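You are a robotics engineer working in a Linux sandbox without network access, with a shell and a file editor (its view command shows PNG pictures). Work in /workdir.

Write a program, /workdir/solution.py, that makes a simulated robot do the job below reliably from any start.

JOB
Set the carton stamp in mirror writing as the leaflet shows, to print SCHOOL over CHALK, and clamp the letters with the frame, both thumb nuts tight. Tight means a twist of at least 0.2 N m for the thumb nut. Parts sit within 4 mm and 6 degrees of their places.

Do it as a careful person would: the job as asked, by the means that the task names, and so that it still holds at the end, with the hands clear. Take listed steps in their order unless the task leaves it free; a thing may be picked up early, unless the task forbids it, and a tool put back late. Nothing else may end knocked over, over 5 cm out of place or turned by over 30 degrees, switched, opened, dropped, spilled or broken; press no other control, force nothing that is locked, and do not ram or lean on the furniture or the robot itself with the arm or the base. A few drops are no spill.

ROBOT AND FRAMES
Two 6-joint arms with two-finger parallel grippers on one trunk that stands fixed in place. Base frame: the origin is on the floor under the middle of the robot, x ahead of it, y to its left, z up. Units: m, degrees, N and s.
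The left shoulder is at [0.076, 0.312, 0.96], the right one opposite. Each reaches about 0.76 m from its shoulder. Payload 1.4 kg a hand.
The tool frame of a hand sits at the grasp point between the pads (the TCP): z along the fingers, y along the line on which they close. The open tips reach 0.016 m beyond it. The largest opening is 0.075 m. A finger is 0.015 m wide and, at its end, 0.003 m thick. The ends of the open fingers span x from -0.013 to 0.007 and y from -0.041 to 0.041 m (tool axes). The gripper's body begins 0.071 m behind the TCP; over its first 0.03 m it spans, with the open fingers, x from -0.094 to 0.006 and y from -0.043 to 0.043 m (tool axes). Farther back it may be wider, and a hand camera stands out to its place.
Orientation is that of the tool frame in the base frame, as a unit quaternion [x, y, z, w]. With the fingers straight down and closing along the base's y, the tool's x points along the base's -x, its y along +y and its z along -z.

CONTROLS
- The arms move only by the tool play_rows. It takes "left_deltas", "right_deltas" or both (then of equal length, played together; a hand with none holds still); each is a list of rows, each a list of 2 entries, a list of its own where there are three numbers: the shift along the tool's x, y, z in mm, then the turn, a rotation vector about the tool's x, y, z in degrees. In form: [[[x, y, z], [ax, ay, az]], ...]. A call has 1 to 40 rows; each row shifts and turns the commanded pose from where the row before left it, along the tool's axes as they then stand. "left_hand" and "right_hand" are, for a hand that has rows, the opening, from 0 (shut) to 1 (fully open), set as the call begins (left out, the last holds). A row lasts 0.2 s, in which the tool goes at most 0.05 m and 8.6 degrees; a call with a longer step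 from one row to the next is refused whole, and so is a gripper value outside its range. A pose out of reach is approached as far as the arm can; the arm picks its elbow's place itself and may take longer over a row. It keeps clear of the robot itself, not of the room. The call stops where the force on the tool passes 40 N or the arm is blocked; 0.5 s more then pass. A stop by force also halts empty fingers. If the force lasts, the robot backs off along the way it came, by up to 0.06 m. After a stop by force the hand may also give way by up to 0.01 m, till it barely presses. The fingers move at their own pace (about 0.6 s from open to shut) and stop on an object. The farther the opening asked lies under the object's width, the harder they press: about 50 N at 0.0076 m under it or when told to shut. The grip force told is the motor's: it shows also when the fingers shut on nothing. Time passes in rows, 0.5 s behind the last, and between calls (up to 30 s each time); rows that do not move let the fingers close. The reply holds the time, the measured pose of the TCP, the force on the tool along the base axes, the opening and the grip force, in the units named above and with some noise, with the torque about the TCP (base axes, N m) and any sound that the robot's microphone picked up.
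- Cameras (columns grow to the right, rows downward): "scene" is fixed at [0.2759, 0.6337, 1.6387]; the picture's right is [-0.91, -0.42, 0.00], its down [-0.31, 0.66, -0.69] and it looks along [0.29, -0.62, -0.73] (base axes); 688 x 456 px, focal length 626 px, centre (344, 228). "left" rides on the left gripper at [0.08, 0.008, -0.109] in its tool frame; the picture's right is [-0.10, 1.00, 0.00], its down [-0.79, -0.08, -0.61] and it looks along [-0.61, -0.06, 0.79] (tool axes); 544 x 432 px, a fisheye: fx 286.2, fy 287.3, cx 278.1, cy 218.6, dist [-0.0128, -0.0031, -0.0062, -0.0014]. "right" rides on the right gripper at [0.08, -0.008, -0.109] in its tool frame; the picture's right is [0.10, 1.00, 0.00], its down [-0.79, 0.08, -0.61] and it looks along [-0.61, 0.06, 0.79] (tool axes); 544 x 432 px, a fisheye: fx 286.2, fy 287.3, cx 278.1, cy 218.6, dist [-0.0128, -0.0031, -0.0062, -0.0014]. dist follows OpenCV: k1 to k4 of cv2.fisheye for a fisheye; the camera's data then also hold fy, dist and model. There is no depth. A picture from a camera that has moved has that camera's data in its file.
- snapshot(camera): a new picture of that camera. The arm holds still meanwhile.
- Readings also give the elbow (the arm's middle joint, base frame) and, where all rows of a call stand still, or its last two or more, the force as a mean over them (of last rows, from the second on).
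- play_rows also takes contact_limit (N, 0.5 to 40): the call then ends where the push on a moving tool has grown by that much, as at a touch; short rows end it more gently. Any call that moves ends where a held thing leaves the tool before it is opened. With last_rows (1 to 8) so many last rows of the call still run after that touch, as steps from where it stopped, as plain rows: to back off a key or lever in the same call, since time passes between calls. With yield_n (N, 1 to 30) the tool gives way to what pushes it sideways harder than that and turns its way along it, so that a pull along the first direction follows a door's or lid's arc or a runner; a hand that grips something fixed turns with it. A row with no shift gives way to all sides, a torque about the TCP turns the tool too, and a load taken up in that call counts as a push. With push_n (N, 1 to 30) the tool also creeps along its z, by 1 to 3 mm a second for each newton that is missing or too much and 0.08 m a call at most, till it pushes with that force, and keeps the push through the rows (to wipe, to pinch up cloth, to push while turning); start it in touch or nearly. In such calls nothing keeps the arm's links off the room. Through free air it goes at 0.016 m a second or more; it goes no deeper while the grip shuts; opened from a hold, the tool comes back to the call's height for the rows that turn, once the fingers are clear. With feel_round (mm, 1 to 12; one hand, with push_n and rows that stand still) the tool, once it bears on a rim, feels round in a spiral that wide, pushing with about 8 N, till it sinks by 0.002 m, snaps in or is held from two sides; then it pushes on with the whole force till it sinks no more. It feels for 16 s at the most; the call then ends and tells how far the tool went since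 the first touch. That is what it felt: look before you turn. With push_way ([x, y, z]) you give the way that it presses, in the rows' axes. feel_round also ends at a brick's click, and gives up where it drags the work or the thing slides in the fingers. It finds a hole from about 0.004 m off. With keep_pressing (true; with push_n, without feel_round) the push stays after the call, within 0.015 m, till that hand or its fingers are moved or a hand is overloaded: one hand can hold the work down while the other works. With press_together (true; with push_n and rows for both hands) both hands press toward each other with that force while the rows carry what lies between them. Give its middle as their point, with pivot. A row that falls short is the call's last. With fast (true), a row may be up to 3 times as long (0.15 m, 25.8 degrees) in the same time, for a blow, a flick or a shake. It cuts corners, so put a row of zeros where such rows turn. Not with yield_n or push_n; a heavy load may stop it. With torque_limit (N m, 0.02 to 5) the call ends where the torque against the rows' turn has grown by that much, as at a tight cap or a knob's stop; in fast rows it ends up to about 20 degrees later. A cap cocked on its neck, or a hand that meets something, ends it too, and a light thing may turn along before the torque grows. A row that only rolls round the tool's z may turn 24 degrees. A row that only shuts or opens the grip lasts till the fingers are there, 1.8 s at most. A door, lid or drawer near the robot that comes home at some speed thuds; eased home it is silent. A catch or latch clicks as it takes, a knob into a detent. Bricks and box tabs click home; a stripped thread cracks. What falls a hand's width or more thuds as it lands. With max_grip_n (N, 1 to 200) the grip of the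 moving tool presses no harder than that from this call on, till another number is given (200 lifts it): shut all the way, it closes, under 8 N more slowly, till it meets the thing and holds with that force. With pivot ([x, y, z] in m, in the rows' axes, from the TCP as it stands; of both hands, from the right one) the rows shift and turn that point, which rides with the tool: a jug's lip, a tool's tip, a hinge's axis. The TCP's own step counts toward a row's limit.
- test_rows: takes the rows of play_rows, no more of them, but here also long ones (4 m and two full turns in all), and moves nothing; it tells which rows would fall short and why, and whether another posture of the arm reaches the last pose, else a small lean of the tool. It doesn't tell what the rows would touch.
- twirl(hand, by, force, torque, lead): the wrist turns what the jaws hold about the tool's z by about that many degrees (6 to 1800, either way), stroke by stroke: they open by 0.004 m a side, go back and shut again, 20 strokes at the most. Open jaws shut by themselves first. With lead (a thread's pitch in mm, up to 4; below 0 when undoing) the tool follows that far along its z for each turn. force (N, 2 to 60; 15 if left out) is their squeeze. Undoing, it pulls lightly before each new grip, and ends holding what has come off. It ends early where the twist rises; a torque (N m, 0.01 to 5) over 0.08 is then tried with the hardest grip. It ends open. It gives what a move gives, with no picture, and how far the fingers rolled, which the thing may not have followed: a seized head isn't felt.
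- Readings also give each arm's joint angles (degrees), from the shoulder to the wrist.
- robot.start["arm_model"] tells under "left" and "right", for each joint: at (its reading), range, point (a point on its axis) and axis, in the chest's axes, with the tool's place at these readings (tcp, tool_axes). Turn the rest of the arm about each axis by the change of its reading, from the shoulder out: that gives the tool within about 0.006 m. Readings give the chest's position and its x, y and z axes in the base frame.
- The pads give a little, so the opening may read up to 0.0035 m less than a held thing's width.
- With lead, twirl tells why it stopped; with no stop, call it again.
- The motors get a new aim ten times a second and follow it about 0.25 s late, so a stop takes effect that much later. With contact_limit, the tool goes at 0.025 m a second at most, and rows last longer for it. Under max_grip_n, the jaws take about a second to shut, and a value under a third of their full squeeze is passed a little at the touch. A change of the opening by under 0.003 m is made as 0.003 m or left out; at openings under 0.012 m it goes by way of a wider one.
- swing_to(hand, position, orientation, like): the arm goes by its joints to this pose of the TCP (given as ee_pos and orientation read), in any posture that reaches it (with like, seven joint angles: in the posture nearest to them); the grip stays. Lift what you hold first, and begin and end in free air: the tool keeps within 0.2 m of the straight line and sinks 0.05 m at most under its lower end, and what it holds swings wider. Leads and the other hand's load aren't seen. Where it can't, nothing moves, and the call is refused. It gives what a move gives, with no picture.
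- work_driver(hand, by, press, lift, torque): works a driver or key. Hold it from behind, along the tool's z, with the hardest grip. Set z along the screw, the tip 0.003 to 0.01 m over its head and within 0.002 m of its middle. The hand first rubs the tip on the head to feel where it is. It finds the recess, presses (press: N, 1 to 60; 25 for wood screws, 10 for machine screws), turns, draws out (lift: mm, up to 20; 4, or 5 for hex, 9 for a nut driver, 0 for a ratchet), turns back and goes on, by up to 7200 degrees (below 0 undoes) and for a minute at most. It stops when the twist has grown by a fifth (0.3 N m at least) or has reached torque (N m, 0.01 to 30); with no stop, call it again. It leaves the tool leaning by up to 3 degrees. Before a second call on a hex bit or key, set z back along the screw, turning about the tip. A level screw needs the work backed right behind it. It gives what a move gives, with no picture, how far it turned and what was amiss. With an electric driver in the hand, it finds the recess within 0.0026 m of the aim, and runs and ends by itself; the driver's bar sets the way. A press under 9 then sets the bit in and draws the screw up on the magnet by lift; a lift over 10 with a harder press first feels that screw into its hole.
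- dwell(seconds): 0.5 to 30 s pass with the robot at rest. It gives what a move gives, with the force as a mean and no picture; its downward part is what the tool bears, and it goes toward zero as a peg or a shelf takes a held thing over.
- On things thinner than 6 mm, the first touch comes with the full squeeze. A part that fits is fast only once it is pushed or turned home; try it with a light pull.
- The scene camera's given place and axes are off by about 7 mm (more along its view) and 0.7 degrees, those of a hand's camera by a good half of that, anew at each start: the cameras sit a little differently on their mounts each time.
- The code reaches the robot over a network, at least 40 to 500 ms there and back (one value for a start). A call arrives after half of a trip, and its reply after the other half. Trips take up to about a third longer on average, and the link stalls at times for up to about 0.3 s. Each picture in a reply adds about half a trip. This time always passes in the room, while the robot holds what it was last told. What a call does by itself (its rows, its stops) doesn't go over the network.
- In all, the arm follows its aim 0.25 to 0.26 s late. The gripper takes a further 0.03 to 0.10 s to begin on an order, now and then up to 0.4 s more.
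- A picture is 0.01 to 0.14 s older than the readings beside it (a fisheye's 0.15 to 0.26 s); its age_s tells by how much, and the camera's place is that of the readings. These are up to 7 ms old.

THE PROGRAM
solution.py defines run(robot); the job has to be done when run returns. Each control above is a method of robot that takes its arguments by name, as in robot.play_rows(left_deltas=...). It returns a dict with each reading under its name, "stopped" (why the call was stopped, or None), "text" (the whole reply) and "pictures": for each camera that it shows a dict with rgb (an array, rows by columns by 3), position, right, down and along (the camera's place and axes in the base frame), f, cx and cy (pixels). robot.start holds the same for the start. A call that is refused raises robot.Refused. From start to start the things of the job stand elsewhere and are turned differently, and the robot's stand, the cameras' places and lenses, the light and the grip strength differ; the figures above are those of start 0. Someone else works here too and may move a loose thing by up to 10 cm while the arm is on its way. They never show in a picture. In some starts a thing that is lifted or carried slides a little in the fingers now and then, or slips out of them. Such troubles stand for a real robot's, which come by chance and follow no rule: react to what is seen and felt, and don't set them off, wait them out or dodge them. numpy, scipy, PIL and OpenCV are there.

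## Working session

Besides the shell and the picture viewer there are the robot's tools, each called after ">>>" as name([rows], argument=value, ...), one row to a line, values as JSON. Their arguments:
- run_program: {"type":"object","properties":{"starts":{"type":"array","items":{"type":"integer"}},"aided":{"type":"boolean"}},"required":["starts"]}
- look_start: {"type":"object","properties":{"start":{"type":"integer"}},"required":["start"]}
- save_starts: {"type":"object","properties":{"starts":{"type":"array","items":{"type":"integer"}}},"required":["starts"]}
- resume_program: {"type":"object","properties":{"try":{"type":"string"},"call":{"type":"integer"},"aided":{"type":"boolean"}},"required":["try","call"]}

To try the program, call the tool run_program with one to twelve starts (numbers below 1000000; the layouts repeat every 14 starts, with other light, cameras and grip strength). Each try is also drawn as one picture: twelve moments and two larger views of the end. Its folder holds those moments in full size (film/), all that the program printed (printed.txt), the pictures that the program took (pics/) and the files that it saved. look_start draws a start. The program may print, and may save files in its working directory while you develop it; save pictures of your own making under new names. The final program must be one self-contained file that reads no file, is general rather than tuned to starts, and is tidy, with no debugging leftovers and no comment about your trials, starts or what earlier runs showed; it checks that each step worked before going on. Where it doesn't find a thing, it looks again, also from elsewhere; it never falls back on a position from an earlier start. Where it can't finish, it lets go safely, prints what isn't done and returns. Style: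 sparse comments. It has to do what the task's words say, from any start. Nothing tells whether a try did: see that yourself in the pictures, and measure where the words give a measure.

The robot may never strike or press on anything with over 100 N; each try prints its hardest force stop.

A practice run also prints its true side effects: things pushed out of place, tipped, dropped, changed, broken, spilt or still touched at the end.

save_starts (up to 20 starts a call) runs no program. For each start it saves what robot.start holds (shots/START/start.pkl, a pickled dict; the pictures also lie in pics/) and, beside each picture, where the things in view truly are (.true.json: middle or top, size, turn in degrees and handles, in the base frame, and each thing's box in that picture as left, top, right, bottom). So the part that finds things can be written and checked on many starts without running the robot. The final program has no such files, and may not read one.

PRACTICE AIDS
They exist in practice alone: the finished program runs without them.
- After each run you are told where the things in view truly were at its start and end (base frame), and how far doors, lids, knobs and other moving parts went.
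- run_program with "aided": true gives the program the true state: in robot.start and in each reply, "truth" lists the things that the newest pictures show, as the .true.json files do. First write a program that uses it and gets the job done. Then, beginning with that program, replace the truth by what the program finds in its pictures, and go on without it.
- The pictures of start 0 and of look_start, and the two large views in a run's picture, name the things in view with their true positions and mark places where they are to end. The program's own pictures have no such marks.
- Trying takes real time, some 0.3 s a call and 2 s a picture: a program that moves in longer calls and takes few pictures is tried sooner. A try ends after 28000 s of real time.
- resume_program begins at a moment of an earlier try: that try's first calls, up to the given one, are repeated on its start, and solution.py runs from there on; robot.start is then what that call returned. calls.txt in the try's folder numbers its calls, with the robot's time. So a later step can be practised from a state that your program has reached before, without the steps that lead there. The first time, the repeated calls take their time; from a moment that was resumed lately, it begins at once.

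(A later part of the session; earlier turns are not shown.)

```bash
cd /workdir && cat src/i_hands.py src/j_job.py
```

```text
# ---------------------------------------------------------------- picking and putting

class Hands(Bench):
    def look_at_held(self, arm):
        """Finds how the thing lies in the fingers; returns the view."""
        view, thing = self.look(arm), arm.held
        pinch, tries = apply(view.hand.pose, -PINCH[:3, 3]), []
        for sizes in ((2, 0.7, 2, 1, 5, 1), (5, 0.7, 5, 1.5, 14, 1.5)):
            tries.append(refit([view], Thing(thing.kind, view.hand.pose @ arm.grip), self.others(thing), spread_of(*sizes, frame=view.hand.pose), pinch, 1500))
            if tries[-1].match > 0.6:
                break
        seen = max(tries, key=lambda t: t.evidence)
        self.note('held', seen, twist_between(arm.grip, inverse(view.hand.pose) @ seen.pose), view.match)  # DEV
        if seen.match > 0.33:
            thing.pose, arm.grip = seen.pose, inverse(view.hand.pose) @ seen.pose
        return view

    def check_room(self, view, point):
        """Gives up the approach if the picture shows that something has come near the point."""
        known = list(self.things)
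        self.discover([view], 0.8, point)
        if any(t not in known for t in self.things):
            raise Mishap('something has been moved')

    def confirm(self, view, thing):
        """Corrects the pose of a thing that is about to be taken."""
        seen = refit([view], Thing(thing.kind, thing.pose), self.others(thing), spread_of(4, 4, 1, 1.5, 1.5, 5))
        change = twist_between(thing.pose, seen.pose)
        self.note('pick', seen, change, view.match)  # DEV
        misread = thing.kind in GLYPHS and 0 < read_glyph([view], seen, self.others(thing))[list(GLYPHS).index(thing.kind)].max() < 0.55
        if seen.match < 0.42 or misread:
            self.lose(thing)
            self.discover([view], 0.7, seen.centre)
            raise Mishap(f'the {thing.kind} is not where it was')
        thing.pose = seen.pose
        if length(change[:3]) > 8 * MM or length(change[3:]) > 12 * DEG and thing.kind != NUT:
            raise Mishap(f'the {thing.kind} has shifted')

    def lose(self, thing):
        self.things, self.done = ([t for t in things if t is not thing] for things in (self.things, self.done))
        self.losses.append(thing.centre)

    def pick(self, thing, step, play=PLAY):
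        arm, thing.pose = self.arms[step.side], step.start
        self.hover(arm, HOVER @ thing.pose @ step.grasp, step.width + play)
        view = self.look(arm)
        self.confirm(view, thing)
        self.check_room(view, thing.centre)
        self.check(arm, arm.settle(thing.pose @ step.grasp, most=10 * MM))
        self.check(arm, arm.shut())
        self.note('shut', arm.opening * 1e3, twist_between(thing.pose @ step.grasp, arm.pose))  # DEV
        if not step.width - 4.5 * MM < arm.opening < step.width + 7 * MM:
            arm.open(step.width + play)
            self.lose(thing)
            raise Mishap(f'the fingers missed the {thing.kind}')
        arm.held, arm.grip = thing, inverse(step.grasp)
        return arm

    def lift(self, arm):
        self.check(arm, arm.move(line(arm.pose, within_reach(arm.side, HOVER @ arm.pose), 0.012), shake=False, rest=2))

    def release(self, arm, play=PLAY):
        arm.held.pose = arm.pose @ arm.grip
        arm.held = None
        arm.open(arm.opening + play)
        self.lift(arm)

    def set_down(self, arm, pose, level):
        def hand(height):
            return shift(z=level + height - Thing(arm.held.kind, pose).lowest) @ pose @ inverse(arm.grip)

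        self.hover(arm, hand(0.035))
        self.check_room(self.look_at_held(arm), pose[:3, 3])
        self.check(arm, arm.move(line(arm.pose, hand(-1.5 * MM), 0.012)))
        self.release(arm)

    def put(self, arm, pose):
        """Sets the held thing down on the board, and looks how it has come to lie."""
        thing = arm.held
        self.set_down(arm, pose, BOARD_Z)
        view = self.look(arm)
        self.things.remove(thing)
        seen = identify([view], thing.centre, [BOARD_Z], self.others(), False)
        if plain(seen) or seen.kind == thing.kind == BLANK and seen.match > 0.6:
            self.add(seen)
        elif not self.inspect(thing.centre * (1, 1, 0) + (BOARD_Z + 0.012) * UP):
            self.losses.append(thing.centre)

    def put_aside(self, arm):
        """Frees the hand at the handiest empty place."""
        thing, ground = arm.held, self.ground(arm.held)
        if thing is self.frame:
            rests = twins(FRAME, self.station.pose @ ON_RESTS)
            self.set_down(arm, max(rests, key=lambda pose: pose[:3, 0] @ (arm.pose @ arm.grip)[:3, 0]), REST_Z)
            return
        attitude = rigid((arm.pose @ arm.grip)[:3, :3], (0, 0, 0))
        attitudes = [attitude] + [np.eye(4)] * int(tilt_of(attitude) < 60 * DEG)
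        poses = np.array([shift(*spot - Thing(thing.kind, a).lowest * UP) @ turn(2, yaw) @ a
                          for spot in free_spots(self.station, ground) for yaw in np.arange(0, 360, 20) * DEG for a in attitudes])
        costs = strain(arm.side, poses @ inverse(arm.grip), ground, arm.opening + PLAY) + 2 * (1 - poses[:, 2, 2])
        self.put(arm, poses[np.argmin(costs)])

    def fetch(self, kind, goals, prices):
        """Gets a thing of that kind into a hand that can bring it to one of the goals."""
        for _ in range(10):
            if not any(t.kind in (kind, UNREAD if kind != NUT else kind) for t in self.loose):
                self.search()
            options = [t for t in self.loose if t.kind == kind] or [t for t in self.loose if t.kind == UNREAD and kind != NUT]
            for thing in sorted(options, key=lambda t: length(t.centre - goals[0, :3, 3])):
                step = plan(thing, goals, prices, self.station, self.ground(thing), thing.kind == kind)
                if step:
                    break
            else:
                for thing in options:
                    self.lose(thing)
                raise Mishap(f'there is no {kind} that a hand can take')
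            self.note('plan', thing, step.side, step.last, step.cost)  # DEV
            arm = self.pick(thing, step)
            if step.last:
                return arm, step.target
            self.put(arm, step.target)
        raise Mishap(f'the {kind} keeps eluding the hand')


# ---------------------------------------------------------------- the job

PITCH = 0.0202
LEANS = np.array([10, 13, 16, 19, 22, 25])
HEEL = shift(-0.016)
NUT_SEAT = RIM_Z + 0.0077
TIGHT = 0.45  # N m as read, of which the joints' friction takes up to 0.15


class Job(Hands):
    def slot(self, x, number):
        return self.station.pose @ shift(x, (number - 2.5) * PITCH, FLOOR_Z)

    def leanings(self, place):
        """A block goes in leaning on its near heel, as the hand can't reach the holder upright."""
        return np.array([place @ HEEL @ turn(1, -lean * DEG) @ inverse(HEEL) for lean in LEANS]), ((LEANS - 10) / 11) ** 2

    def clear_behind(self):
        """Fetches out the parts that a full holder would shut off."""
        for thing in self.loose:
            x, y, _ = apply(inverse(self.station.pose), thing.centre)
            if thing.kind in PARTS and x > 0.05 and abs(y) < 0.13:
                step = plan(thing, *self.leanings(self.slot(ROW_X, 2.5)), self.station, self.ground(thing), False)
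                if step:
                    self.put(self.pick(thing, step), step.target)

    def set_block(self, kind, x, number):
        place = self.slot(x, number)
        arm, leaning = self.fetch(kind, *self.leanings(place))
        block, planned = arm.held, arm.grip

        def hand(x, y, z):
            return shift(x * MM, y * MM, z * MM) @ leaning @ inverse(arm.grip)

        self.hover(arm, hand(5, 7, 42))
        self.look_at_held(arm)
        slide = twist_between(inverse(planned), inverse(arm.grip))
        if abs(slide[1]) > 5 * MM or abs(slide[2]) > 7 * MM or length(slide[3:]) > 15 * DEG:
            raise Mishap(f'the {kind} has slid in the fingers')
        self.check(arm, arm.settle(hand(6, 5, 9), most=10 * MM))
        if number == 5:
            self.check(arm, arm.move([hand(6, -3, 9)]))
            self.check(arm, arm.move([hand(6, -3, 2), hand(6, -3, -4)], shake=False))
            self.check(arm, arm.move([hand(0, -1, -3), hand(-6, 0, -3)]))
        else:
            self.check(arm, arm.move([hand(6, 5, 2), hand(6, 5, -4)], shake=False))
            self.check(arm, arm.move([hand(0, 4, -3), hand(-6, 2, -3), hand(-6, -4, -3)]))
        self.note('home', twist_between(leaning @ HEEL, arm.pose @ arm.grip @ HEEL))  # DEV
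        self.release(arm, 10 * MM)
        block.pose = place
        if not self.sits(block, place, [self.look(arm)]):
            self.lose(block)
            raise Mishap(f'the {kind} does not sit in its place')
        self.done.append(block)

    def sits(self, thing, place, views):
        seen = refit(views, Thing(thing.kind, place), self.others(thing), spread_of(1.5, 2, 1.5, 3, 3, 2))
        off = twist_between(place, seen.pose)
        self.note('sits', seen, off, *[v.match for v in views])  # DEV
        return seen.match > 0.42 and abs(off[:3]).max() < 3.8 * MM and length(off[3:]) < 5.5 * DEG

    def lay_frame(self):
        frame, seat = self.frame, self.station.pose @ shift(-0.5 * MM, 0, RIM_Z)
        if frame not in self.things:
            self.find_frame()
        step = plan_frame(frame, seat, self.ground(frame))
        if step is None:
            raise Mishap('no hand can take the frame')
        self.note('plan', frame, step.side, tilt_of(step.target) / DEG, step.cost)  # DEV
        arm = self.pick(frame, step, 2 * PLAY)
        low = 0.052 * np.sin(tilt_of(step.target))

        def hand(height, x=0.0, y=0.0):
            return shift(x, y, height) @ step.target @ inverse(arm.grip)

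        self.hover(arm, hand(0.045 + low))
        for _ in range(2):
            self.look_at_held(arm)
            self.check(arm, arm.settle(hand(0.032 + low), most=10 * MM))
        for x, y in [(0, 0)] * 5 + list(circle(2 * MM, 6)):
            height = twist_between(hand(0), arm.pose)[2]
            self.note('lower', twist_between(step.target, arm.pose @ arm.grip))  # DEV
            if height < 2 * MM + low / 2:
                break
            self.check(arm, arm.move([hand(max(height - 8 * MM, -3 * MM), x, y)]))
        self.release(arm)
        if not self.sits(frame, seat, [self.look(arm)]):
            self.lose(frame)
            raise Mishap('the frame does not sit on the holder')
        frame.pose = seat
        self.done.append(frame)

    def start_nut(self, top):
        arm, target = self.fetch(NUT, twins(NUT, top), np.zeros(24))
        nut = arm.held

        def hand(height):
            return shift(z=height * MM) @ target @ inverse(arm.grip)

        self.hover(arm, hand(30))
        self.look_at_held(arm)
        self.check(arm, arm.settle(hand(11), most=10 * MM))
        self.check(arm, arm.move(line(arm.pose, hand(-5), 0.005)))
        self.release(arm, 0.02)
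        return nut

    def fit_nut(self, end, slow=False):
        top = self.station.pose @ shift(0, end * STUD_Y, STUD_Z - 5 * MM)
        if self.lacking():
            self.search()
        nut = next((t for t in self.things if t.kind == NUT and length((t.centre - top[:3, 3])[:2]) < 3.5 * MM), None) or self.start_nut(top)
        if nut not in self.done:
            nut.pose = top.copy()
            self.done.append(nut)
        self.screw_down(nut, slow)

    def follow_nut(self, nut, view):
        """Finds how high a nut stands on its stud."""
        seen = refit([view], Thing(NUT, nut.pose), self.others(nut), spread_of(0.7, 0.7, 3, 1.5, 1.5, 0), search=300)
        self.note('nut', seen, (seen.pose[2, 3] - NUT_SEAT) * 1e3, twist_between(nut.pose, seen.pose), view.match)  # DEV
        if seen.match < 0.4 or length((seen.centre - nut.centre)[:2]) > 3.5 * MM:
            self.lose(nut)
            raise Mishap('the nut is not on its stud')
        nut.pose = shift(*nut.pose[:2, 3], max(seen.pose[2, 3], NUT_SEAT))

    def twist(self, arm, nut):
        moment = np.add(arm.reply[arm.side + '_moment'], np.cross(arm.pose[:3, 3] - nut.centre, arm.reply[arm.side + '_force']))
        return moment[2]

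    def screw_down(self, nut, slow):
        """Turns the nut stroke by stroke till it meets the frame, then slowly till it is tight."""
        choice = plan_strokes(nut.pose[:3, 3] * (1, 1, 0) + (NUT_SEAT + 0.0115) * UP, self.ground(nut))
        if choice is None:
            raise Mishap('no hand can turn the nut')
        arm, arc = self.arms[choice[0]], choice[1]
        self.note('arc', arm.side, len(arc), np.arccos(-arc[0, 2, 2]) / DEG)  # DEV
        self.hover(arm, HOVER @ arc[0], NUT_OPENING)
        self.follow_nut(nut, self.look(arm))
        for stroke in range(10 * 45 // len(arc)):
            poses = shift(z=nut.pose[2, 3] - NUT_SEAT) @ arc
            self.check(arm, arm.settle(poses[0], most=12 * MM))
            self.check(arm, arm.shut())
            width = arm.opening
            if not NUT_WIDTH - 4 * MM < width < NUT_WIDTH + 2.5 * MM:
                raise Mishap('the fingers missed the nut')
            if slow:
                tight = self.tighten(arm, nut, poses)
            else:
                tight, slow = False, bool(arm.move(poses[1:], shake=False, torque_limit=0.25))
            reached = np.argmin([length(twist_between(pose, arm.pose)[3:]) for pose in poses])
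            self.note('stroke', stroke, width * 1e3, reached, self.twist(arm, nut), arm.reply[arm.side + '_moment'][2], slow, twist_between(poses[reached], arm.pose))  # DEV
            arm.open(NUT_OPENING)
            if tight:
                self.lift(arm)
                self.follow_nut(nut, self.look(arm))
                if nut.pose[2, 3] > NUT_SEAT + 2.5 * MM:
                    raise Mishap('the nut is stuck above the frame')
                return
            self.check(arm, arm.move(poses[reached::-1], shake=False))
            nut.pose[2, 3] = max(NUT_SEAT, nut.pose[2, 3] - reached / 45 * MM)
            if stroke % 4 == 3:
                self.follow_nut(nut, self.look(arm))
        raise Mishap('the nut does not get tight')

    def tighten(self, arm, nut, poses):
        twists = []
        for pose in [p for pair in zip(poses, poses[1:]) for p in line(*pair, angle=4.5 * DEG)]:
            self.check(arm, arm.move([pose], shake=False, rest=2))
            twists.append(self.twist(arm, nut))
            if twists[-1] > TIGHT:
                break
        self.note('tighten', np.array(twists) * 100)  # DEV
        return twists[-1] > TIGHT

    def recover(self):
        """Gets the busy hand clear and empty."""
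        arm = self.busy
        if arm is None:
            return
        if arm.held and arm.opening < 0.012:
            arm.held.pose = arm.pose @ arm.grip
            self.lose(arm.held)
            arm.held = None
        if not arm.held and arm.opening < 0.03:
            arm.open(0.04)
        self.lift(arm)
        if arm.held:
            self.put_aside(arm)

    def attempt(self, step, *arguments):
        for left in range(6, -1, -1):
            try:
                if left < 6:
                    self.recover()
                return step(*arguments)
            except Mishap as mishap:
                self.note('MISHAP', str(mishap))  # DEV
                if not left:
                    raise

    def work(self):
        self.find_station()
        self.survey(self.calibrate())
        self.attempt(self.search)
        self.attempt(self.clear_behind)
        for x, row in ROWS:
            for number, kind in enumerate(row):
                self.attempt(self.set_block, kind, x, number)
        self.attempt(self.lay_frame)
        for end, slow in ((1, False), (-1, False), (1, True)):
            self.attempt(self.fit_nut, end, slow)
        self.park()
```

```bash
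cd /workdir && cat src/f_plan.py src/g_find.py
```

```text
# ---------------------------------------------------------------- planning

def hand_cloud(opening):
    """Points round a hand, with more room the farther they are from its tips."""
    points = []
    for z in (16, 11, 5, -2, -9, -16, -24, -32, -45, -58):
        front, thick = (np.interp(-z, -FINGER[:, 0], FINGER[:, k]) for k in (1, 2))
        room = (16 - z) * 0.05
        points += [(x, s * (opening / MM / 2 + y), z) for x in np.linspace(front - room, min(FINGER_BACK, 21 - z) + room, 3 - int(front / 18))
                   for y in (0, thick + room) for s in (-1, 1)]
    points += itertools.product(np.linspace(-98, 10, 7), np.linspace(-47, 47, 6), [-67])
    points += itertools.product((-100, 14), np.linspace(-66, 66, 7), (-100, -140))
    lens = shift(*CAMERA / MM) @ turn(1, -37.7 * DEG)
    points += list(apply(lens, list(itertools.product((-14, 14), (-22, -7, 7, 22), (-24, -10, 4)))))
    return np.array(points) * MM


# Leaflet and cloths stand beyond the board: their keep-out blocks, from the holder's middle.
SURROUNDINGS = [solid(box(135, 500, -300, 100), 740, 810), solid(box(-300, 500, -700, -490), 740, 810),
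                *(solid(box(150 + 10 * k, 500, 50, 650), 740, 770 + 30 * k) for k in range(10))]


class Ground:
    """Height map of what a hand has to keep clear of; what is clear can be left straight up."""
    CELL, SIZE, MARGINS = 2 * MM, (450, 700), (2, 4, 8, 16)

    def __init__(self, station, things):
        self.corner = station.pose[:2, 3] - np.array(self.SIZE) * self.CELL / 2
        heights = np.full(self.SIZE, TABLE_Z, np.float32)
        solids = [apply(t.pose, s) for t in [station, *things] for s in t.shape.solids] + [apply(station.pose, s) for s in SURROUNDINGS]
        for s in sorted(solids, key=lambda s: s[:, 2].max()):
            cv2.fillConvexPoly(heights, cv2.convexHull(self.cells(s)[:, ::-1].copy()), s[:, 2].max())
        self.heights = {m: cv2.dilate(heights, cv2.getStructuringElement(cv2.MORPH_ELLIPSE, (m + 1, m + 1))) for m in (0, *self.MARGINS)}

    def cells(self, points):
        return np.clip(np.rint((points[..., :2] - self.corner) / self.CELL).astype(np.int32), 0, np.array(self.SIZE, np.int32) - 1)

    def under(self, points, margin=0):
        cells = self.cells(points)
        return self.heights[margin][cells[..., 0], cells[..., 1]]

    def clearance(self, poses, cloud, margin, floor=TABLE_Z):
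        points = cloud @ poses[..., :3, :3].swapaxes(-1, -2) + poses[..., None, :3, 3]
        return (points[..., 2] - np.maximum(self.under(points, margin), floor)).min(-1)


HOVER = shift(z=0.04)
BLOCK_TOPS = BOARD_Z + 0.031


def strain(side, poses, ground=None, opening=None):
    """How awkward tool poses are: 0 is easy, 1 is worth a detour, inf is impossible."""
    cost = np.full(poses.shape[:-2], np.inf)
    across = -SIDES[side] * (poses[..., 1, 3] - 0.1 * poses[..., 1, 2])
    steep = (poses[..., 2, 2] < -0.5) & (across < 0.18)
    steep[steep] = reachable(side, poses[steep]) & reachable(side, HOVER @ poses[steep], spare=6 * MM, slack=2 * DEG)
    poses = poses[steep]
    q, spare = solve_arm(side, poses)
    price = (0.4 * np.exp(-spare / 0.025) + 0.4 * np.exp(-np.minimum(q - JOINT_LOW, JOINT_HIGH - q).min(-1) / (6 * DEG))
             + 0.25 * (poses[:, 2, 0] + 0.3) ** 2 + 1.5 * poses[:, 2, 1] ** 2)
    if ground:
        tight, cloud = np.ones(len(poses), bool), hand_cloud(opening)
        for margin, toll in ((8, 0.4), (4, 1.5), (2, np.inf)):
            tight[tight] = ground.clearance(poses[tight], cloud, margin) < 0.5 * MM
            price[tight] += toll
    cost[steep] = price
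    return cost


STEP = 7.5 * DEG
PINCH = shift(2 * MM, 0, -11.5 * MM)
PLAY = 13 * MM


def grasps(kind):
    """Tool poses in a thing's frame, by way of closing and by angle of approach, and the width for each way.

    The first two ways hold a block off its middle, so that the fingers don't touch its neighbour in the row."""
    if kind == NUT:
        ways = [((0, 0, 9.7), heading, 25.5) for heading in (90, -90)]
    else:
        ways = [((0, y, 17), heading, 26) for y in (5.5, 0) for heading in (90, -90)] + [((0, 0, 17), heading, 20) for heading in (0, 180)]
    return (np.array([[hand_pose(np.array(point) * MM, heading * DEG, k * STEP) @ PINCH for k in range(48)] for point, heading, _ in ways]),
            [width * MM for *_, width in ways])


def twins(kind, pose):
    """All poses in which a thing is the same."""
    count = 24 if kind == NUT else 2 if kind in (BLANK, UNREAD, FRAME, 'H', 'O') else 1
    return np.array([pose @ turn(2, 2 * np.pi * k / count) for k in range(count)])


def free_spots(station, ground, count=14):
    """Well spread places on the board to set a thing down."""
    grid = apply(station.pose, [(x, y, BOARD_Z) for x in np.arange(-0.16, 0.1, 0.015) for y in np.arange(-0.315, 0.32, 0.015)
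                                if abs(y) > 0.14])
    for room in (30, 20, 10):
        ring = np.c_[circle(room * MM, 12), np.zeros(12)]
        free = grid[(ground.under(grid[:, None] + np.vstack([ring, ring / 2]), 16) < BOARD_Z + MM).all(1)]
        if len(free) > 2 * count:
            break
    spots = list(free[np.argsort(np.hypot(free[:, 0], free[:, 1]))[:1]])
    while 0 < len(spots) < count:
        spots.append(free[np.argmax(length(free[:, None] - spots).min(1) * (0.8 - np.hypot(free[:, 0], free[:, 1])))])
    return spots


def quirks(count):
    """Small departures from a square grasp, and their prices."""
    twists = RNG.uniform(-1, 1, (count, 6)) * (4 * MM, 0, 2 * MM, 20 * DEG, 4 * DEG, 20 * DEG) - (0, 0, 2 * MM, 0, 0, 0)
    twists[:, 3::2] *= RNG.uniform(0.2, 1, (count, 1))
    return (np.array([motion(twist, -PINCH[:3, 3]) for twist in twists]),
            0.3 + (length(twists[:, 3::2]) / (20 * DEG)) ** 2 + 0.2 * (length(twists[:, :3]) / (5 * MM)) ** 2)


Step = collections.namedtuple('Step', 'side start grasp width target last cost')


def plan(thing, goals, prices, station, ground, direct=True):
    """The first transfer on the best way to one of the goals, by way of the board where one grasp won't do."""
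    holds, widths = grasps(thing.kind)

    def costs(poses, ground, quirk=np.eye(4)):
        return np.stack([np.stack([strain(side, poses[..., None, :, :] @ way @ quirk, ground, width + PLAY)
                                   for way, width in zip(holds, widths)], -2) for side in SIDES], -3)

    def best(table):
        return np.unravel_index(np.argmin(table), table.shape)

    starts = twins(thing.kind, thing.pose)
    here, quirk = costs(starts, ground), np.eye(4)
    final = costs(goals, None) + np.reshape(prices, (-1, 1, 1, 1))
    final[:, :, 2:] = final[..., 6:] = np.inf
    finish, relay = final.min(0), np.full(here.shape[1:], np.inf)
    spots = [] if direct and (here + finish).min() < 1.2 else free_spots(station, ground)
    if spots:
        rests = [np.eye(4)]
        if tilt_of(thing.pose) > 100 * DEG:
            rests += [shift(z=0.0127 if thing.kind == NUT else 0.0098) @ turn(0, s * np.pi / 2) @ shift(z=-0.01) for s in (-1, 1)]
        nodes = np.array([shift(*spot) @ turn(2, yaw) @ rest for spot in spots for yaw in np.arange(0, 360, 20) * DEG for rest in rests])
        there, leans = costs(nodes, ground), np.arange(-3, 4)
        put = np.array([np.roll(there, -k, -1) + 0.15 * k ** 2 for k in leans])
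        for _ in range(3):
            onward = put + 1 + (there + np.minimum(finish, relay)).min((1, 2, 3))[:, None, None, None]
            relay = onward.min((0, 1))
    finish = finish if direct else finish + np.inf
    total = here + np.minimum(finish, relay)
    if spots and total.min() > np.min(relay, where=np.isfinite(relay), initial=9) + 1.5:
        options, tolls = quirks(600 // len(starts[::2]))
        odd = costs(starts[::2], ground, options[:, None, None]) + relay + tolls[:, None, None, None, None]
        if odd.min() < total.min():
            k = best(odd)[0]
            starts, total, quirk, finish = starts[::2], odd[k], options[k], finish + np.inf
    if not np.isfinite(total.min()):
        return None
    start, arm, way, angle = best(total)
    grasp, last = holds[way, angle] @ quirk, finish[arm, way, angle] <= relay[arm, way, angle]
    if last:
        target = goals[np.argmin(final[:, arm, way, angle])]
    else:
        lean, node = best(onward[..., arm, way, angle])
        target = nodes[node] @ holds[way, (angle + leans[lean]) % 48] @ inverse(holds[way, angle])
    return Step(list(SIDES)[arm], starts[start], grasp, widths[way], target, last, total.min())


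def route(side, start, goal, ground, cloud):
    """Up, across at the lowest safe height, and down."""
    for height in np.arange(min(start[2, 3], goal[2, 3]), 1.05, 0.01):
        a, b = (within_reach(side, shift(z=max(0, height - T[2, 3])) @ T) for T in (start, goal))
        across = joint_line(side, a, b)
        if ground.clearance(np.array(line(a, across[0], 0.01) + [T for pair in zip(across, across[1:]) for T in line(*pair, 0.015)]),
                            cloud, 16, BLOCK_TOPS).min() > 20 * MM:
            break
    return line(start, a, 0.025) + [a] + across + [b] + line(b, goal, 0.025)




GAZES = np.array([hand_pose((0, 0, 0), heading * DEG, pitch * DEG) for heading in range(-120, 121, 15) for pitch in range(0, 46, 5)])


def viewpoint(point, stand_off, tolls, views, station, ground):
    """An arm and a tool pose that show the point and the holder, from another side than the earlier views."""
    poses = shift(*point) @ GAZES @ shift(z=-stand_off)
    eyes = poses[:, :3, :3] @ CAMERA + poses[:, :3, 3]
    ring = (point + np.c_[circle(0.016, 6), np.zeros(6)])[:, None]
    lines = ring + (eyes[:, None, None] - ring) * np.linspace(0.05, 0.6, 15)[:, None]
    gaze = unit(point - eyes)
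    cost = 2 * (lines[..., 2] < ground.under(lines)).any(-1).mean(-1) + 0.5 * length(gaze - unit(apply(station.pose, RIM_Z * UP) - eyes)) ** 2
    cost += sum(1.5 * np.exp(-(length(gaze - unit(point - view.pose[:3, 3])) / 0.5) ** 2) for view in views)
    cost[ground.clearance(poses, hand_cloud(OPEN), 16, BLOCK_TOPS) < 18 * MM] = np.inf
    costs = {side: cost + toll + strain(side, poses) for side, toll in tolls.items()}
    side = min(costs, key=lambda side: costs[side].min())
    return (side, poses[np.argmin(costs[side])]) if np.isfinite(costs[side].min()) else None


EAR_WIDTH, NUT_WIDTH, NUT_OPENING = 0.04, 0.0255, 0.046


def plan_frame(frame, seat, ground):
    """The frame is taken by an ear, and rolled a little where the hand can't reach the seat upright."""
    holds = np.array([hand_pose((0, -0.086, z * MM), np.pi / 2, pitch * DEG) @ PINCH for z in (4, 6.5) for pitch in range(-10, 46, 5)])
    rolls = np.arange(13)
    targets = np.array([seat @ turn(1, -roll * DEG) @ turn(2, end) for roll in rolls for end in (0, np.pi)])
    steps = []
    for side, start in itertools.product(SIDES, twins(FRAME, frame.pose)):
        there = strain(side, targets[:, None] @ holds) + np.repeat(rolls / 5, 2)[:, None] ** 2
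        costs = there + strain(side, start @ holds, ground, EAR_WIDTH + 2 * PLAY) + np.repeat([0, 0.3], len(holds) // 2)
        target, hold = np.unravel_index(np.argmin(costs), costs.shape)
        steps.append(Step(side, start, holds[hold], EAR_WIDTH, targets[target], True, costs.min()))
    step = min(steps, key=lambda step: step.cost)
    return step if np.isfinite(step.cost) else None


def plan_strokes(point, ground):
    """An arm, and the tool poses in which it circles the point clockwise, leaning so that it reaches."""
    options = []
    for side, pitch in itertools.product(SIDES, range(15, 51, 5)):
        poses = np.array([hand_pose(point, heading * DEG, pitch * DEG) @ PINCH for heading in range(136, -137, -8)])
        costs = np.minimum(strain(side, poses, ground, NUT_OPENING), 1e3)
        for count in range(6, 17):
            means = np.convolve(costs, np.ones(count) / count, 'valid')
            options.append((means.min() - 0.06 * count, side, poses[np.argmin(means):][:count]))
    cost, side, arc = min(options, key=lambda option: option[0])
    return (side, arc) if cost < 10 else None


# ---------------------------------------------------------------- finding things

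def edge_scores(view, shape, poses, offsets, count=70):
    """How close the edges of a shape lie to those of the picture, for each pose and offset: sum of hits, and samples."""
    rows = shape.edges[RNG.permutation(len(shape.edges))[:2 * count]]
    back = poses[:, :3, :3].swapaxes(1, 2)
    points, first, second = rows[:, :3] @ back + poses[:, None, :3, 3], rows[:, 3:6] @ back, rows[:, 6:9] @ back
    toward = view.pose[:3, 3] - points
    a, b = (first * toward).sum(-1), (second * toward).sum(-1)
    shown = (a * b < 0) & (rows[:, 11] == 0) | (np.minimum(a, b) > 0) & (rows[:, 10] >= 0)
    shown &= view.inside(view.project(points))
    owner, points, tangents = np.nonzero(shown)[0], points[shown], np.cross(first[shown], second[shown])
    pixels, middle = view.project(points), poses[:, :3, 3].mean(0)
    normals = (view.project(points + tangents * 1e-4) - pixels)[:, ::-1] * (1, -1)
    moves = view.project(middle + offsets) - view.project(middle)
    gaps = view.gap_at(np.float32(pixels[:, None]) + np.float32(moves), normals[:, None])
    total = np.zeros((len(poses), len(offsets)))
    np.add.at(total, owner, 1 / (1 + (gaps / 1.8) ** 2))
    return total, np.bincount(owner, minlength=len(poses))[:, None]


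PLATE_GRID = np.stack(np.meshgrid(np.arange(-11.5, 11.6, 0.5), np.arange(-8.75, 8.8, 0.5), [30.2], indexing='ij'), -1).reshape(47, 36, 3) * MM


def standard(a):
    a = a - a.mean((-2, -1), keepdims=True)
    return a / (np.sqrt((a * a).sum((-2, -1), keepdims=True)) + 1e-9)


def stencil(glyph):
    canvas = np.zeros((47 * 4, 36 * 4), np.float32)
    cv2.fillPoly(canvas, [np.int32((np.array(outline) * 8 + (71.5, 93.5)) * 16) for outline in glyph], 1, shift=4)
    return standard(cv2.GaussianBlur(cv2.resize(canvas, (36, 47), interpolation=cv2.INTER_AREA), (0, 0), 1.3))


STENCILS = np.array([[stencil(glyph), stencil(glyph)[::-1, ::-1]] for glyph in GLYPHS.values()])


def read_glyph(views, thing, others):
    """How well each letter, as it stands and turned round, agrees with what the block's plate shows."""
    agreement, total = np.zeros(STENCILS.shape[:2]), 1e-9
    for view in views:
        toward = view.pose[:3, 3] - apply(thing.pose, PLATE_GRID[23, 18])
        facing = unit(toward) @ thing.pose[:3, 2]
        if facing > 0.3 and view.visible(apply(thing.pose, PLATE_GRID[6::17, 5::13].reshape(-1, 3)), others).all():
            plates = [apply(thing.pose, PLATE_GRID + (x, y, 0)) for x in (-MM, 0, MM) for y in (-MM, 0, MM)]
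            colours = view.sample(view.project(np.array(plates)))
            ink = standard(0.5 * colours[..., 2] - colours[..., 0] - 0.5 * colours[..., 1])
            weight = (facing / length(toward)) ** 4
            agreement, total = agreement + weight * np.einsum('sij,gtij->sgt', ink, STENCILS).max(0), total + weight
    return agreement / total


def refit(views, thing, others, spread, pivot=None, search=800):
    """Corrects a thing's pose, and notes how well it then matches."""
    pivot = thing.centre if pivot is None else pivot
    for stage in ((search, (4, 3, 2, 1.5) if search else (2.5, 2, 1.5)), (0, (2, 1.5))):
        fit = Fit([Sight(view, [thing], others) for view in views], pivot, spread, *stage)
        thing.pose = fit.motion @ thing.pose
    thing.match, thing.evidence, thing.shown = fit.match, (fit.hits - 0.4).sum(), len(fit.hits)
    return thing


def lettered(views, block, others):
    """The block with its letter, if that can be read."""
    agreement = read_glyph(views, block, others)
    letter, turned = np.unravel_index(np.argmax(agreement), agreement.shape)
    if agreement.max() < 0.72:
        return None
    return refit(views, Thing(list(GLYPHS)[letter], block.pose @ turn(2, np.pi * turned)), others, spread_of(0.5, 0.5, 0.3, 0.5, 0.5, 1), search=0)


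def lying(rest, turns):
    return np.array([turn(2, yaw) @ rest for yaw in np.arange(0, turns, 10) * DEG])


SIDE, OVER = turn(0, np.pi / 2), turn(0, np.pi)
ANYHOW = np.array([rigid(R, (0, 0, 0)) for R in Rotation.random(1200, 1).as_matrix()])
# Kind, orientations, and whether it then lies flat.
UPRIGHT = [('letter', lying(np.eye(4), 180), True), (BLANK, lying(np.eye(4), 180), True), (NUT, lying(np.eye(4), 1), True),
           (NUT, lying(OVER, 1), True)]
TIPPED = [(NUT, lying(SIDE, 360), True), (NUT, ANYHOW[:250], False), (BLANK, lying(SIDE, 360), True),
          (BLANK, lying(turn(1, 98.6 * DEG), 360), True), (BLANK, lying(OVER, 180), True), ('letter', ANYHOW, False), (BLANK, ANYHOW, False)]
# A block is nearly a cube, so one fit stands for a dozen.
ALIKE = [shift(z=0.0128) @ turn(0, a * DEG) @ turn(1, b * DEG) @ turn(2, c * DEG) @ shift(z=-0.0128)
         for a, b in ((0, 0), (90, 0), (180, 0), (270, 0), (0, 90), (0, 270)) for c in (0, 90)]
OFFSETS = np.array([(x, y, 0) for x in np.arange(-17.5, 18, 2.5) for y in np.arange(-17.5, 18, 2.5) if np.hypot(x, y) < 18.5]) * MM


def candidates(views, seed, levels, ways, others):
    """The best fitting things for each way of lying near the seed."""
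    for (kind, turns, flat), level in itertools.product(ways, levels):
        shape, poses = SHAPES[kind], turns.copy()
        poses[:, :2, 3] = seed[:2] - (turns[:, :3, :3] @ shape.centre)[:, :2]
        poses[:, 2, 3] = level - (turns[:, 2, :3] @ shape.corners.T).min(1)
        scores = [edge_scores(view, shape, poses, OFFSETS, 70 if flat else 40) for view in views[:3]]
        scores = sum(total for total, _ in scores) / (sum(count for _, count in scores) + 10)
        for k in np.argsort(-scores.max(1))[:2 if flat else 3]:
            thing = Thing(kind, shift(*OFFSETS[np.argmax(scores[k])]) @ poses[k])
            yield refit(views, thing, others, spread_of(2, 2, 0.4, 0.5, 0.5, 5) if flat else spread_of(2, 2, 2, 8, 8, 8), search=0 if flat else 600)


def identify(views, seed, levels, others, anyhow):
    """The thing that explains the pictures best near the seed."""
    def best(things):
        return max(things, key=lambda thing: thing.evidence)

    def first_read(things):
        blocks = sorted((t for t in things if t.kind == 'letter' and t.match > 0.3), key=lambda t: -t.evidence)
        return next((t for t in (lettered(views, block, others) for block in blocks[:3]) if t and t.match > 0.4), None)

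    found = list(candidates(views, seed, levels, UPRIGHT, others))
    letter = first_read(found)
    if not anyhow or letter and letter.match > 0.6:
        return letter or best(found)
    found += candidates(views, seed, levels, TIPPED, others)
    block = best(t for t in found if t.kind != NUT)
    found += [refit(views, Thing(kind, block.pose @ change), others, spread_of(2, 2, 2, 4, 4, 4), search=400)
              for change in ALIKE for kind in (BLANK, 'letter')]
    return first_read(found) or best(found)


def plain(thing):
    """Whether a find is beyond doubt."""
    return thing.match > 0.5 if thing.kind in GLYPHS else thing.kind == NUT and thing.match > 0.66


class Clutter:
    """Where on the table the pictures show edges of many directions that no known thing accounts for."""
    CELL, LOW, SIZE, LEVEL = 0.004, np.array([-0.236, -0.48]), np.array([94, 240]), BOARD_Z + 0.012

    def __init__(self, views, station, known):
        cells = np.moveaxis(np.indices(self.SIZE), 0, -1).reshape(-1, 2)
        self.places = apply(station.pose, np.c_[self.LOW + cells * self.CELL, np.full(len(cells), self.LEVEL)])
        self.untried, self.votes = np.ones(len(cells), bool), []
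        for view in views:
            eye, away = view.pose[:3, 3], length(self.places - view.pose[:3, 3])
            weight = (away < 0.36) * view.visible(self.places, known, -2 * MM) / away ** 2
            pixels = np.argwhere(view.gaps.min(0) == 0)
            rays = view.rays(pixels[:, ::-1])
            reach = (self.LEVEL - eye[2]) / np.minimum(rays[:, 2], -0.01)
            points = eye + rays * reach[:, None]
            cell = np.rint((apply(inverse(station.pose), points)[:, :2] - self.LOW) / self.CELL).astype(int)
            keep = (cell >= 0).all(1) & (cell < self.SIZE).all(1) & (reach < 0.38)
            keep[keep] = view.visible(points[keep], known, -3 * MM)
            v, u = pixels[keep].T
            mass = np.minimum(view.steepness[v, u] / 300, 1) ** 2 * reach[keep] / view.focal[0] / MM
            self.votes.append([view, weight, points[keep], cell[keep] @ (self.SIZE[1], 1), mass, np.exp(2j * np.pi * view.ways[v, u] / view.BINS)])

    def explain(self, thing):
        self.untried &= length((self.places - thing.centre)[:, :2]) > 0.02
        for view, _, points, _, mass, _ in self.votes:
            eye = view.pose[:3, 3]
            mass *= view.visible(points + (points - eye) * 0.2, [thing], -3 * MM)

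    def hottest(self):
        total = weights = 0
        for _, weight, _, cell, mass, phase in self.votes:
            sums = [cv2.GaussianBlur(np.bincount(cell, mass * part, len(weight)).reshape(self.SIZE) * 1.0, (0, 0), 2.8).ravel()
                    for part in (1, phase.real, phase.imag)]
            total, weights = total + weight * np.sqrt(np.maximum(sums[0] - np.hypot(*sums[1:]), 0)), weights + weight
        self.heat = total / (weights + 3) * self.untried
        k = np.argmax(self.heat)
        self.untried &= length(self.places - self.places[k]) > 0.016
        return self.places[k], self.heat[k]




def views_of(point, views, others, count=4):
    near = sorted(views, key=lambda view: length(view.pose[:3, 3] - point))
    return [view for view in near if length(view.pose[:3, 3] - point) < 0.42 and view.visible(point[None] + 0.01 * UP, others)[0]][:count]


def scan(view, kind, low, high, yaws, others, spread):
    """The best match for a large thing that lies flat somewhere between two corners."""
    found = []
    for x, y in itertools.product(*(np.arange(a, b + 0.02, 0.025) for a, b in zip(low[:2], high))):
        poses = np.array([shift(x, y, low[2]) @ turn(2, yaw) for yaw in yaws])
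        total, count = edge_scores(view, SHAPES[kind], poses, OFFSETS[::3], 150)
        scores = total / (count + 30)
        k, j = np.unravel_index(np.argmax(scores), scores.shape)
        found.append((scores[k, j], shift(*OFFSETS[3 * j]) @ poses[k]))
    found.sort(key=lambda f: -f[0])
    return max((refit([view], Thing(kind, pose), others, spread, search=1500) for _, pose in found[:8]), key=lambda thing: thing.evidence)
```

```bash
cd /workdir && cat src/h_bench.py dev/y.py dev/full.py build.sh dev/n.sh dev/show.py dev/tr.py dev/ed.py
```

```text
# ---------------------------------------------------------------- keeping track of things

ROWS = [(ROW_X, ['S', 'C', 'H', 'O', 'O', 'L']), (-ROW_X, ['C', 'H', 'A', 'L', 'K', BLANK])]
PARTS = collections.Counter([kind for _, row in ROWS for kind in row] + [NUT, NUT])
SURVEY = [(0.035, 0.17), (0.09, 0.04), (0.025, 0.33), (-0.135, 0.33), (-0.115, 0.17)]
ON_RESTS = shift(-0.135, 0, REST_Z)


class Mishap(Exception):
    """A step went wrong; it may be tried again."""


class Bench:
    """Moves the hands' cameras about, and knows where things are."""

    def __init__(self, robot):
        self.robot, self.arms = robot, {side: Arm(robot, side) for side in SIDES}
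        self.station = self.frame = self.busy = None
        self.things, self.done, self.losses = [], [], []

    @property
    def loose(self):
        return [t for t in self.things if t not in self.done and t is not self.frame]

    def others(self, *without):
        return [t for t in (self.station, *self.things) if t not in without]

    def ground(self, *without):
        return Ground(self.station, [t for t in self.things if t not in without])

    def check(self, arm, stopped):
        if stopped:
            raise Mishap(f'the {arm.side} arm stopped: {stopped}')

    def travel(self, arm, goal, opening=None):
        if self.busy not in (arm, None):
            self.park()
        self.busy = arm
        cloud = hand_cloud(max(arm.opening, opening or 0))
        if arm.held:
            cloud = np.vstack([cloud, apply(arm.grip, arm.held.shape.corners)])
        path = route(arm.side, arm.pose, within_reach(arm.side, goal), self.ground(arm.held), cloud)
        self.check(arm, arm.move(path, shake=False, rest=2, opening=opening))
        self.stat('travel', twist_between(path[-1], arm.pose))  # DEV

    def hover(self, arm, goal, opening=None):
        self.travel(arm, goal, opening)
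        self.check(arm, arm.settle(within_reach(arm.side, goal), 6 * MM))

    def park(self):
        if self.busy:
            self.travel(self.busy, self.busy.home)
        self.busy = None

    def look(self, arm, picture=None):
        """Takes a picture and finds the hand's true pose from it."""
        view = View(picture or arm.picture())
        if arm.held:
            arm.held.pose = arm.pose @ arm.grip
        marks = [t for t in self.others(arm.held) if t in (self.station, self.frame)]
        pose, fit = find_hand(view, arm.mount, arm.pose, arm.error.predict(arm.read)[1], marks, self.others(*marks), arm.opening)
        view.match = fit.match
        if fit.match > 0.4:
            arm.saw(pose, fit.covariance * 4)
        view.hand.pose = pose if fit.match > 0.4 else arm.pose
        view.pose = view.hand.pose @ arm.mount
        return view

    def face(self, point, stand_off, views=(), sides=SIDES):
        """Brings a camera to bear on the point; returns its arm, or None."""
        tolls = {side: 0.5 * (self.arms[side] is not self.busy) for side in sides}
        choice = viewpoint(point, stand_off, tolls, views, self.station, self.ground())
        if choice:
            self.travel(self.arms[choice[0]], choice[1], OPEN)
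            return self.busy
        return None

    def close_ups(self, point, count, stand_off=0.08):
        views = []
        for _ in range(count):
            arm = self.face(point, stand_off, views) or self.face(point, stand_off + 0.06, views)
            if arm:
                views.append(self.look(arm))
        return views

    def find_station(self):
        """Finds the holder in the scene camera; the arms make way, to one side and another if need be."""
        best = Thing('station', np.eye(4))
        for x, y in ((0, 0), (-0.06, 0.1), (0.02, -0.24), (0, 0)):
            for side, arm in self.arms.items():
                self.check(arm, arm.move(joint_line(side, arm.pose, shift(x, y * SIDES[side]) @ arm.home), shake=False, rest=2))
            if best.match < 0.6:
                view = View(self.robot.snapshot(camera='scene')['pictures']['scene'])
                seen = scan(view, 'station', (0.4, -0.3, 0), (0.75, 0.25), np.arange(-15, 16, 3) * DEG, [], spread_of(5, 5, 5, 0.5, 0.5, 2))
                self.note('station', seen.match)  # DEV
                best = max(best, seen, key=lambda thing: thing.match)
            if best.match >= 0.6 and x == 0:
                break
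        if best.match < 0.42:
            raise Mishap('the holder is not to be seen')
        self.station = Thing('station', shift(*best.pose[:2, 3]) @ turn(2, yaw_of(best.pose)))
        self.frame = Thing(FRAME, self.station.pose @ ON_RESTS)
        self.things = [self.frame]

    def find_frame(self):
        """Looks for the frame round about where it was last seen."""
        frame, middle = self.frame, self.frame.centre
        self.things = [t for t in self.things if t is not frame]
        views = self.close_ups(middle, 3, 0.14)
        others, spread = self.others(), spread_of(6, 6, 8, 5, 5, 5)
        found = [refit(views, Thing(FRAME, frame.pose), others, spread, search=5000)]
        for view, level in itertools.product(views[:2], (REST_Z, BOARD_Z, RIM_Z + 0.012)):
            if max(thing.match for thing in found) < 0.55:
                seen = scan(view, FRAME, (*middle[:2] - 0.11, level), middle[:2] + 0.11, np.arange(0, 180, 6) * DEG, others, spread)
                found.append(refit(views, seen, others, spread, search=3000))
        seen = max(found, key=lambda thing: thing.evidence)
        self.note('frame', seen)  # DEV
        if seen.match < 0.42:
            raise Mishap('the frame is not to be found')
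        frame.pose = seen.pose
        self.things.append(frame)

    def tour(self, earlier=()):
        """Brings each camera over its half of the board, place by place."""
        for side, (x, y) in itertools.product(SIDES, SURVEY):
            point = apply(self.station.pose, (x, y * SIDES[side], BOARD_Z + 0.012))
            arm = self.face(point, 0.15, views_of(point, earlier, [], 1), [side])
            if arm:
                yield arm

    def calibrate(self):
        """Finds the cameras' mounts and the arms' errors from a first tour; returns its views."""
        shots = [(arm, arm.picture(), arm.reply) for arm in self.tour()]
        latest = {arm: arm.reply for arm in self.arms.values()}
        for arm in latest:
            pictures, replies = zip(*[shot[1:] for shot in shots if shot[0] is arm])
            arm.mount, match = find_mount(pictures, read_pose(replies[0], arm.side), replies[0][arm.side + '_grip_width'])
            self.note('mount', arm.side, match)  # DEV
        for last in (False, True):
            views, drifts = [], []
            for arm in latest:
                arm.forget()
            for arm, picture, arm.reply in shots:
                views.append(self.look(arm, picture))
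                drifts.append(twist_between(arm.read, arm.pose)[:2])
            self.note('drift', np.mean(drifts, 0) * 1e3, *[v.match for v in views])  # DEV
            if not last:
                for thing in self.others():
                    thing.pose = shift(*-np.mean(drifts, 0)) @ thing.pose
        for arm, reply in latest.items():
            arm.reply = reply
        return views

    def levels(self, point):
        """The heights on which a thing near the point may lie."""
        heights, counts = np.unique(self.ground(*self.loose).under(point + OFFSETS), return_counts=True)
        return heights[counts > 0.1 * len(OFFSETS)]

    def add(self, thing):
        """Notes a thing, instead of any loose one that was noted in its place."""
        if any(length(t.centre - thing.centre) < 0.014 for t in self.done):
            return False
        if any(t.kind == thing.kind and length(t.centre - thing.centre) < 0.006 for t in self.loose):
            return True
        self.things = [t for t in self.things if t not in self.loose or length(t.centre - thing.centre) > 0.018] + [thing]
        self.note('found', thing)  # DEV
        return True

    def discover(self, views, faintest, near=None):
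        """Notes the things that are plain to see; returns the places in doubt with their odds."""
        clutter, doubts = Clutter(views, self.station, self.others()), []
        if near is not None:
            clutter.untried &= length(clutter.places - near) < 0.13
        while True:
            seed, heat = clutter.hottest()
            if heat < faintest:
                return sorted(doubts, key=lambda doubt: -doubt[0])
            showing = views_of(seed, views, self.others())
            if showing:
                thing = identify(showing, seed, self.levels(seed), self.others(), False)
                if plain(thing) and self.add(thing):
                    clutter.explain(thing)
                else:
                    doubts.append((heat + thing.match, seed))

    def inspect(self, seed, views=None):
        """Looks closely at a place for a thing that lies in any way."""
        views = views or self.close_ups(seed, 3)
        if not views:
            return False
        thing = identify(views, seed, self.levels(seed), self.others(), True)
        self.note('inspect', thing)  # DEV
        if thing.kind in (BLANK, 'letter') and tilt_of(thing.pose) > 40 * DEG:
            thing.kind = UNREAD
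        return (thing.kind in GLYPHS or thing.match > 0.55 and thing.evidence > 30) and self.add(thing)

    def lacking(self):
        kinds = collections.Counter(t.kind for t in self.things)
        lack = PARTS - kinds
        return lack[NUT] + max(0, sum(lack.values()) - lack[NUT] - kinds[UNREAD])

    def survey(self, views):
        """Finds all loose things anew."""
        self.things = [t for t in self.things if t not in self.loose]
        if self.frame not in self.done and refit(views, self.frame, self.others(self.frame), spread_of(1, 1, 1, 0.3, 0.3, 1), search=0).match < 0.35:
            self.find_frame()
        tried = []
        for odds, seed in self.discover(views, 0.55):
            if len(tried) == 10 or odds < 1.65 and not self.lacking():
                break
            if all(length((place - seed)[:2]) > 0.027 for place in tried + [t.centre for t in self.loose]):
                tried.append(seed)
                self.note('doubt', odds)  # DEV
                self.inspect(seed)

    def comb(self, middle, half):
        """Searches the top of the holder or the frame, where clutter tells nothing."""
        views = self.close_ups(middle, 3, 0.1)
        places = [middle + (x, y, 0) for x in np.linspace(-0.04, 0.04, 4) for y in np.arange(-half, half + MM, 0.027)]
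        for place in sorted(places, key=lambda place: length(place - (self.losses or [middle])[-1])):
            if self.lacking():
                self.inspect(place, views)

    def search(self):
        """Looks for what is lacking: where it was lost, then over the board, then on holder and frame."""
        if self.losses and self.lacking():
            place = self.losses[-1] * (1, 1, 0)
            place[2] = self.levels(place).max() + 0.012
            views = self.close_ups(place, 3)
            self.inspect(place, views)
            self.discover(views, 0.7)
        views = []
        for _ in range(2):
            if self.lacking():
                views = [self.look(arm) for arm in self.tour(views)]
                self.survey(views)
            for middle in (apply(self.station.pose, (0, 0, RIM_Z + 0.012)), self.frame.centre + 0.016 * UP):
                if self.lacking():
                    self.comb(middle, 0.108)
        self.losses = []




import pickle, time, traceback
np.set_printoptions(precision=1,suppress=True,linewidth=250)
U=np.repeat([1e3,1/DEG],3)
def kind_of(n): return NUT if 'nut' in n else BLANK if 'blank' in n else FRAME if 'frame' in n else n[7].upper() if 'letter' in n else None
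class Y(Job):
    def __init__(s,robot):
        s.log=[]; s.truth=[]; s.stats={}; s.calls=0; s.now=0; s.out=open('notes.txt','w'); s.sounds=[]; s.t0=time.time()
        class R:
            start=robot.start
            def __getattr__(r,n):
                def f(**k):
                    o=getattr(robot,n)(**k); s.calls+=1; s.now=o.get('time_s',s.now)
                    if n=='snapshot': s.truth=o.get('truth') or []
                    x=[l for l in o['text'].split('\n') if not l.startswith(('left_','right_','left joints','right joints','time_s','chest','truth')) and len(l)<600 and l.strip()]
                    if x and n!='snapshot': s.note('  >>',' / '.join(x)[:200])
                    return o
                return f
        super().__init__(R())
    def look(s,arm,picture=None):
        p=picture or arm.picture(); v=super().look(arm,p)
        s.log.append(dict(cam=arm.side,tag='',pic=p,true=v.hand.pose,mount=arm.mount,match=v.match,truth=s.truth,read={k:x for k,x in arm.reply.items() if k not in('pictures','truth')},things=[(t.kind,t.pose.copy()) for t in s.others()])); return v
    def stat(s,k,v): s.stats.setdefault(k,[]).append(v*U)
    def fmt(s,m):
        if isinstance(m,Thing):
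            c=apply(inverse(s.station.pose),m.centre)*1e3; o=f'{m.kind} m{m.match:.2f} e{m.evidence:.0f} ({c[0]:.0f},{c[1]:.0f},{c[2]:.0f}) y{yaw_of(m.pose)/DEG:.0f} t{tilt_of(m.pose)/DEG:.0f}'
            if s.log: s.log[-1]['things']=[(k,p) for k,p in s.log[-1]['things'] if length(p[:3,3]-m.pose[:3,3])>.012 or k!=m.kind]+[(m.kind,m.pose.copy())]
            return o
        if isinstance(m,np.ndarray): return '['+' '.join(f'{x:.1f}' if len(m)==6 else f'{x:.0f}' for x in (m*U if len(m)==6 else m))+']'
        return f'{m:.2f}' if isinstance(m,float) else str(m)
    def note(s,tag,*more):
        l=f"{s.now:.0f} c{s.calls} #{len(s.log)-1} {tag} "+' '.join(s.fmt(m) for m in more)
        if s.log and tag[0]!=' ': s.log[-1]['tag']=tag
        s.out.write(l+'\n'); s.out.flush()
        if tag=='MISHAP': print(l[:150])
    def save(s):
        for k,v in s.stats.items(): s.note('stat',k,*[np.percentile(v,q,axis=0)/U for q in (0,10,50,90,100)])
        for l in s.log: l['pic']=dict(l['pic'],rgb=cv2.imencode('.jpg',l['pic']['rgb'],[1,97,cv2.IMWRITE_JPEG_SAMPLING_FACTOR,cv2.IMWRITE_JPEG_SAMPLING_FACTOR_444])[1])
        pickle.dump(s.log,open('log.pkl','wb'))
def run(robot):
    j=Y(robot)
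    try: j.work(); print('finished',j.now,j.calls,len(j.log))
    except Mishap as e: print('GAVE UP',e)
    except Exception: print(traceback.format_exc()[-900:])
    finally: j.save()
#!/bin/bash
cd /workdir; cat src/*.py dev/y.py dev/$1.py > solution.py; python -m py_compile solution.py
#!/bin/bash
# n.sh run from to : notes between sim times
cut -c1-${4:-170} /workdir/runs/$1*/notes.txt | awk -v a=$2 -v b=$3 '$1>=a && $1<=b'
from lib import *
def getlog(run): 
    log=pickle.load(open(glob.glob(f'/workdir/runs/{run}*/log.pkl')[0],'rb'))
    return log
def getview(l):
    p=l['pic']; p=dict(p,rgb=cv2.imdecode(p['rgb'],1)) if p['rgb'].ndim<3 else p
    v=View(p); v.pose=l['true']@l['mount']; v.hand=Thing('hand',l['true'],hand_shape(l['read'][l['cam']+'_grip_width'])); v.match=l.get('match',0); return v
if __name__=='__main__':
    log=getlog(sys.argv[1]); ims=[]
    for i in sys.argv[2:]:
        l=log[int(i.rstrip('r'))]; v=getview(l); th=[Thing(k,p) for k,p in l['things']]
        im=(overlay(v,th,s=2) if i[-1]!='r' else cv2.resize(v.rgb[:,:,::-1],None,fx=2,fy=2,interpolation=cv2.INTER_CUBIC))[40:680,160:940].copy(); cv2.putText(im,f"{i} {l['tag']}",(5,25),0,.8,(0,255,255),2); ims.append(im)
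    sheet(ims,2)
from show import *
run=sys.argv[1]; log=getlog(run); tags=sys.argv[2].split(','); kinds=sys.argv[3].split(',')
M=[t['centre'] for l in log for t in l['truth'] if 'mount' in t['name']]
F=[t['centre'] for l in log for t in l['truth'] if 'frame' in t['name']][0]; S=np.array([F[0]+.135,F[1],0]); print(S,M[:1],M[-1:])
for i,l in enumerate(log):
    if l['tag'] in tags:
        st=[p for k,p in l['things'] if k=='station'][0]; k,p=l['things'][-1]; t=Thing(k,p); c=apply(inverse(st),t.centre)
        if k not in kinds and kinds!=['all']: continue
        near=[u for u in l['truth'] if kind_of(u['name'])==k and length(u['centre']-S-c)<.03]
        print(i,l['tag'],k,(c*1e3).round(1),*[f"true {((u['centre']-S)*1e3).round(0)} tilt {u['tilt']} yaw {u['yaw']}" for u in near])
def sub(p,*pairs):
    p='/workdir/'+p; s=open(p).read()
    for a,b in zip(pairs[::2],pairs[1::2]):
        assert s.count(a)==1,(p,a,s.count(a)); s=s.replace(a,b)
    open(p,'w').write(s)
def between(p,a,b,new):
    p='/workdir/'+p; s=open(p).read(); i=s.index(a); j=s.index(b,i) if b else len(s)
    open(p,'w').write(s[:i]+new+s[j:])
```

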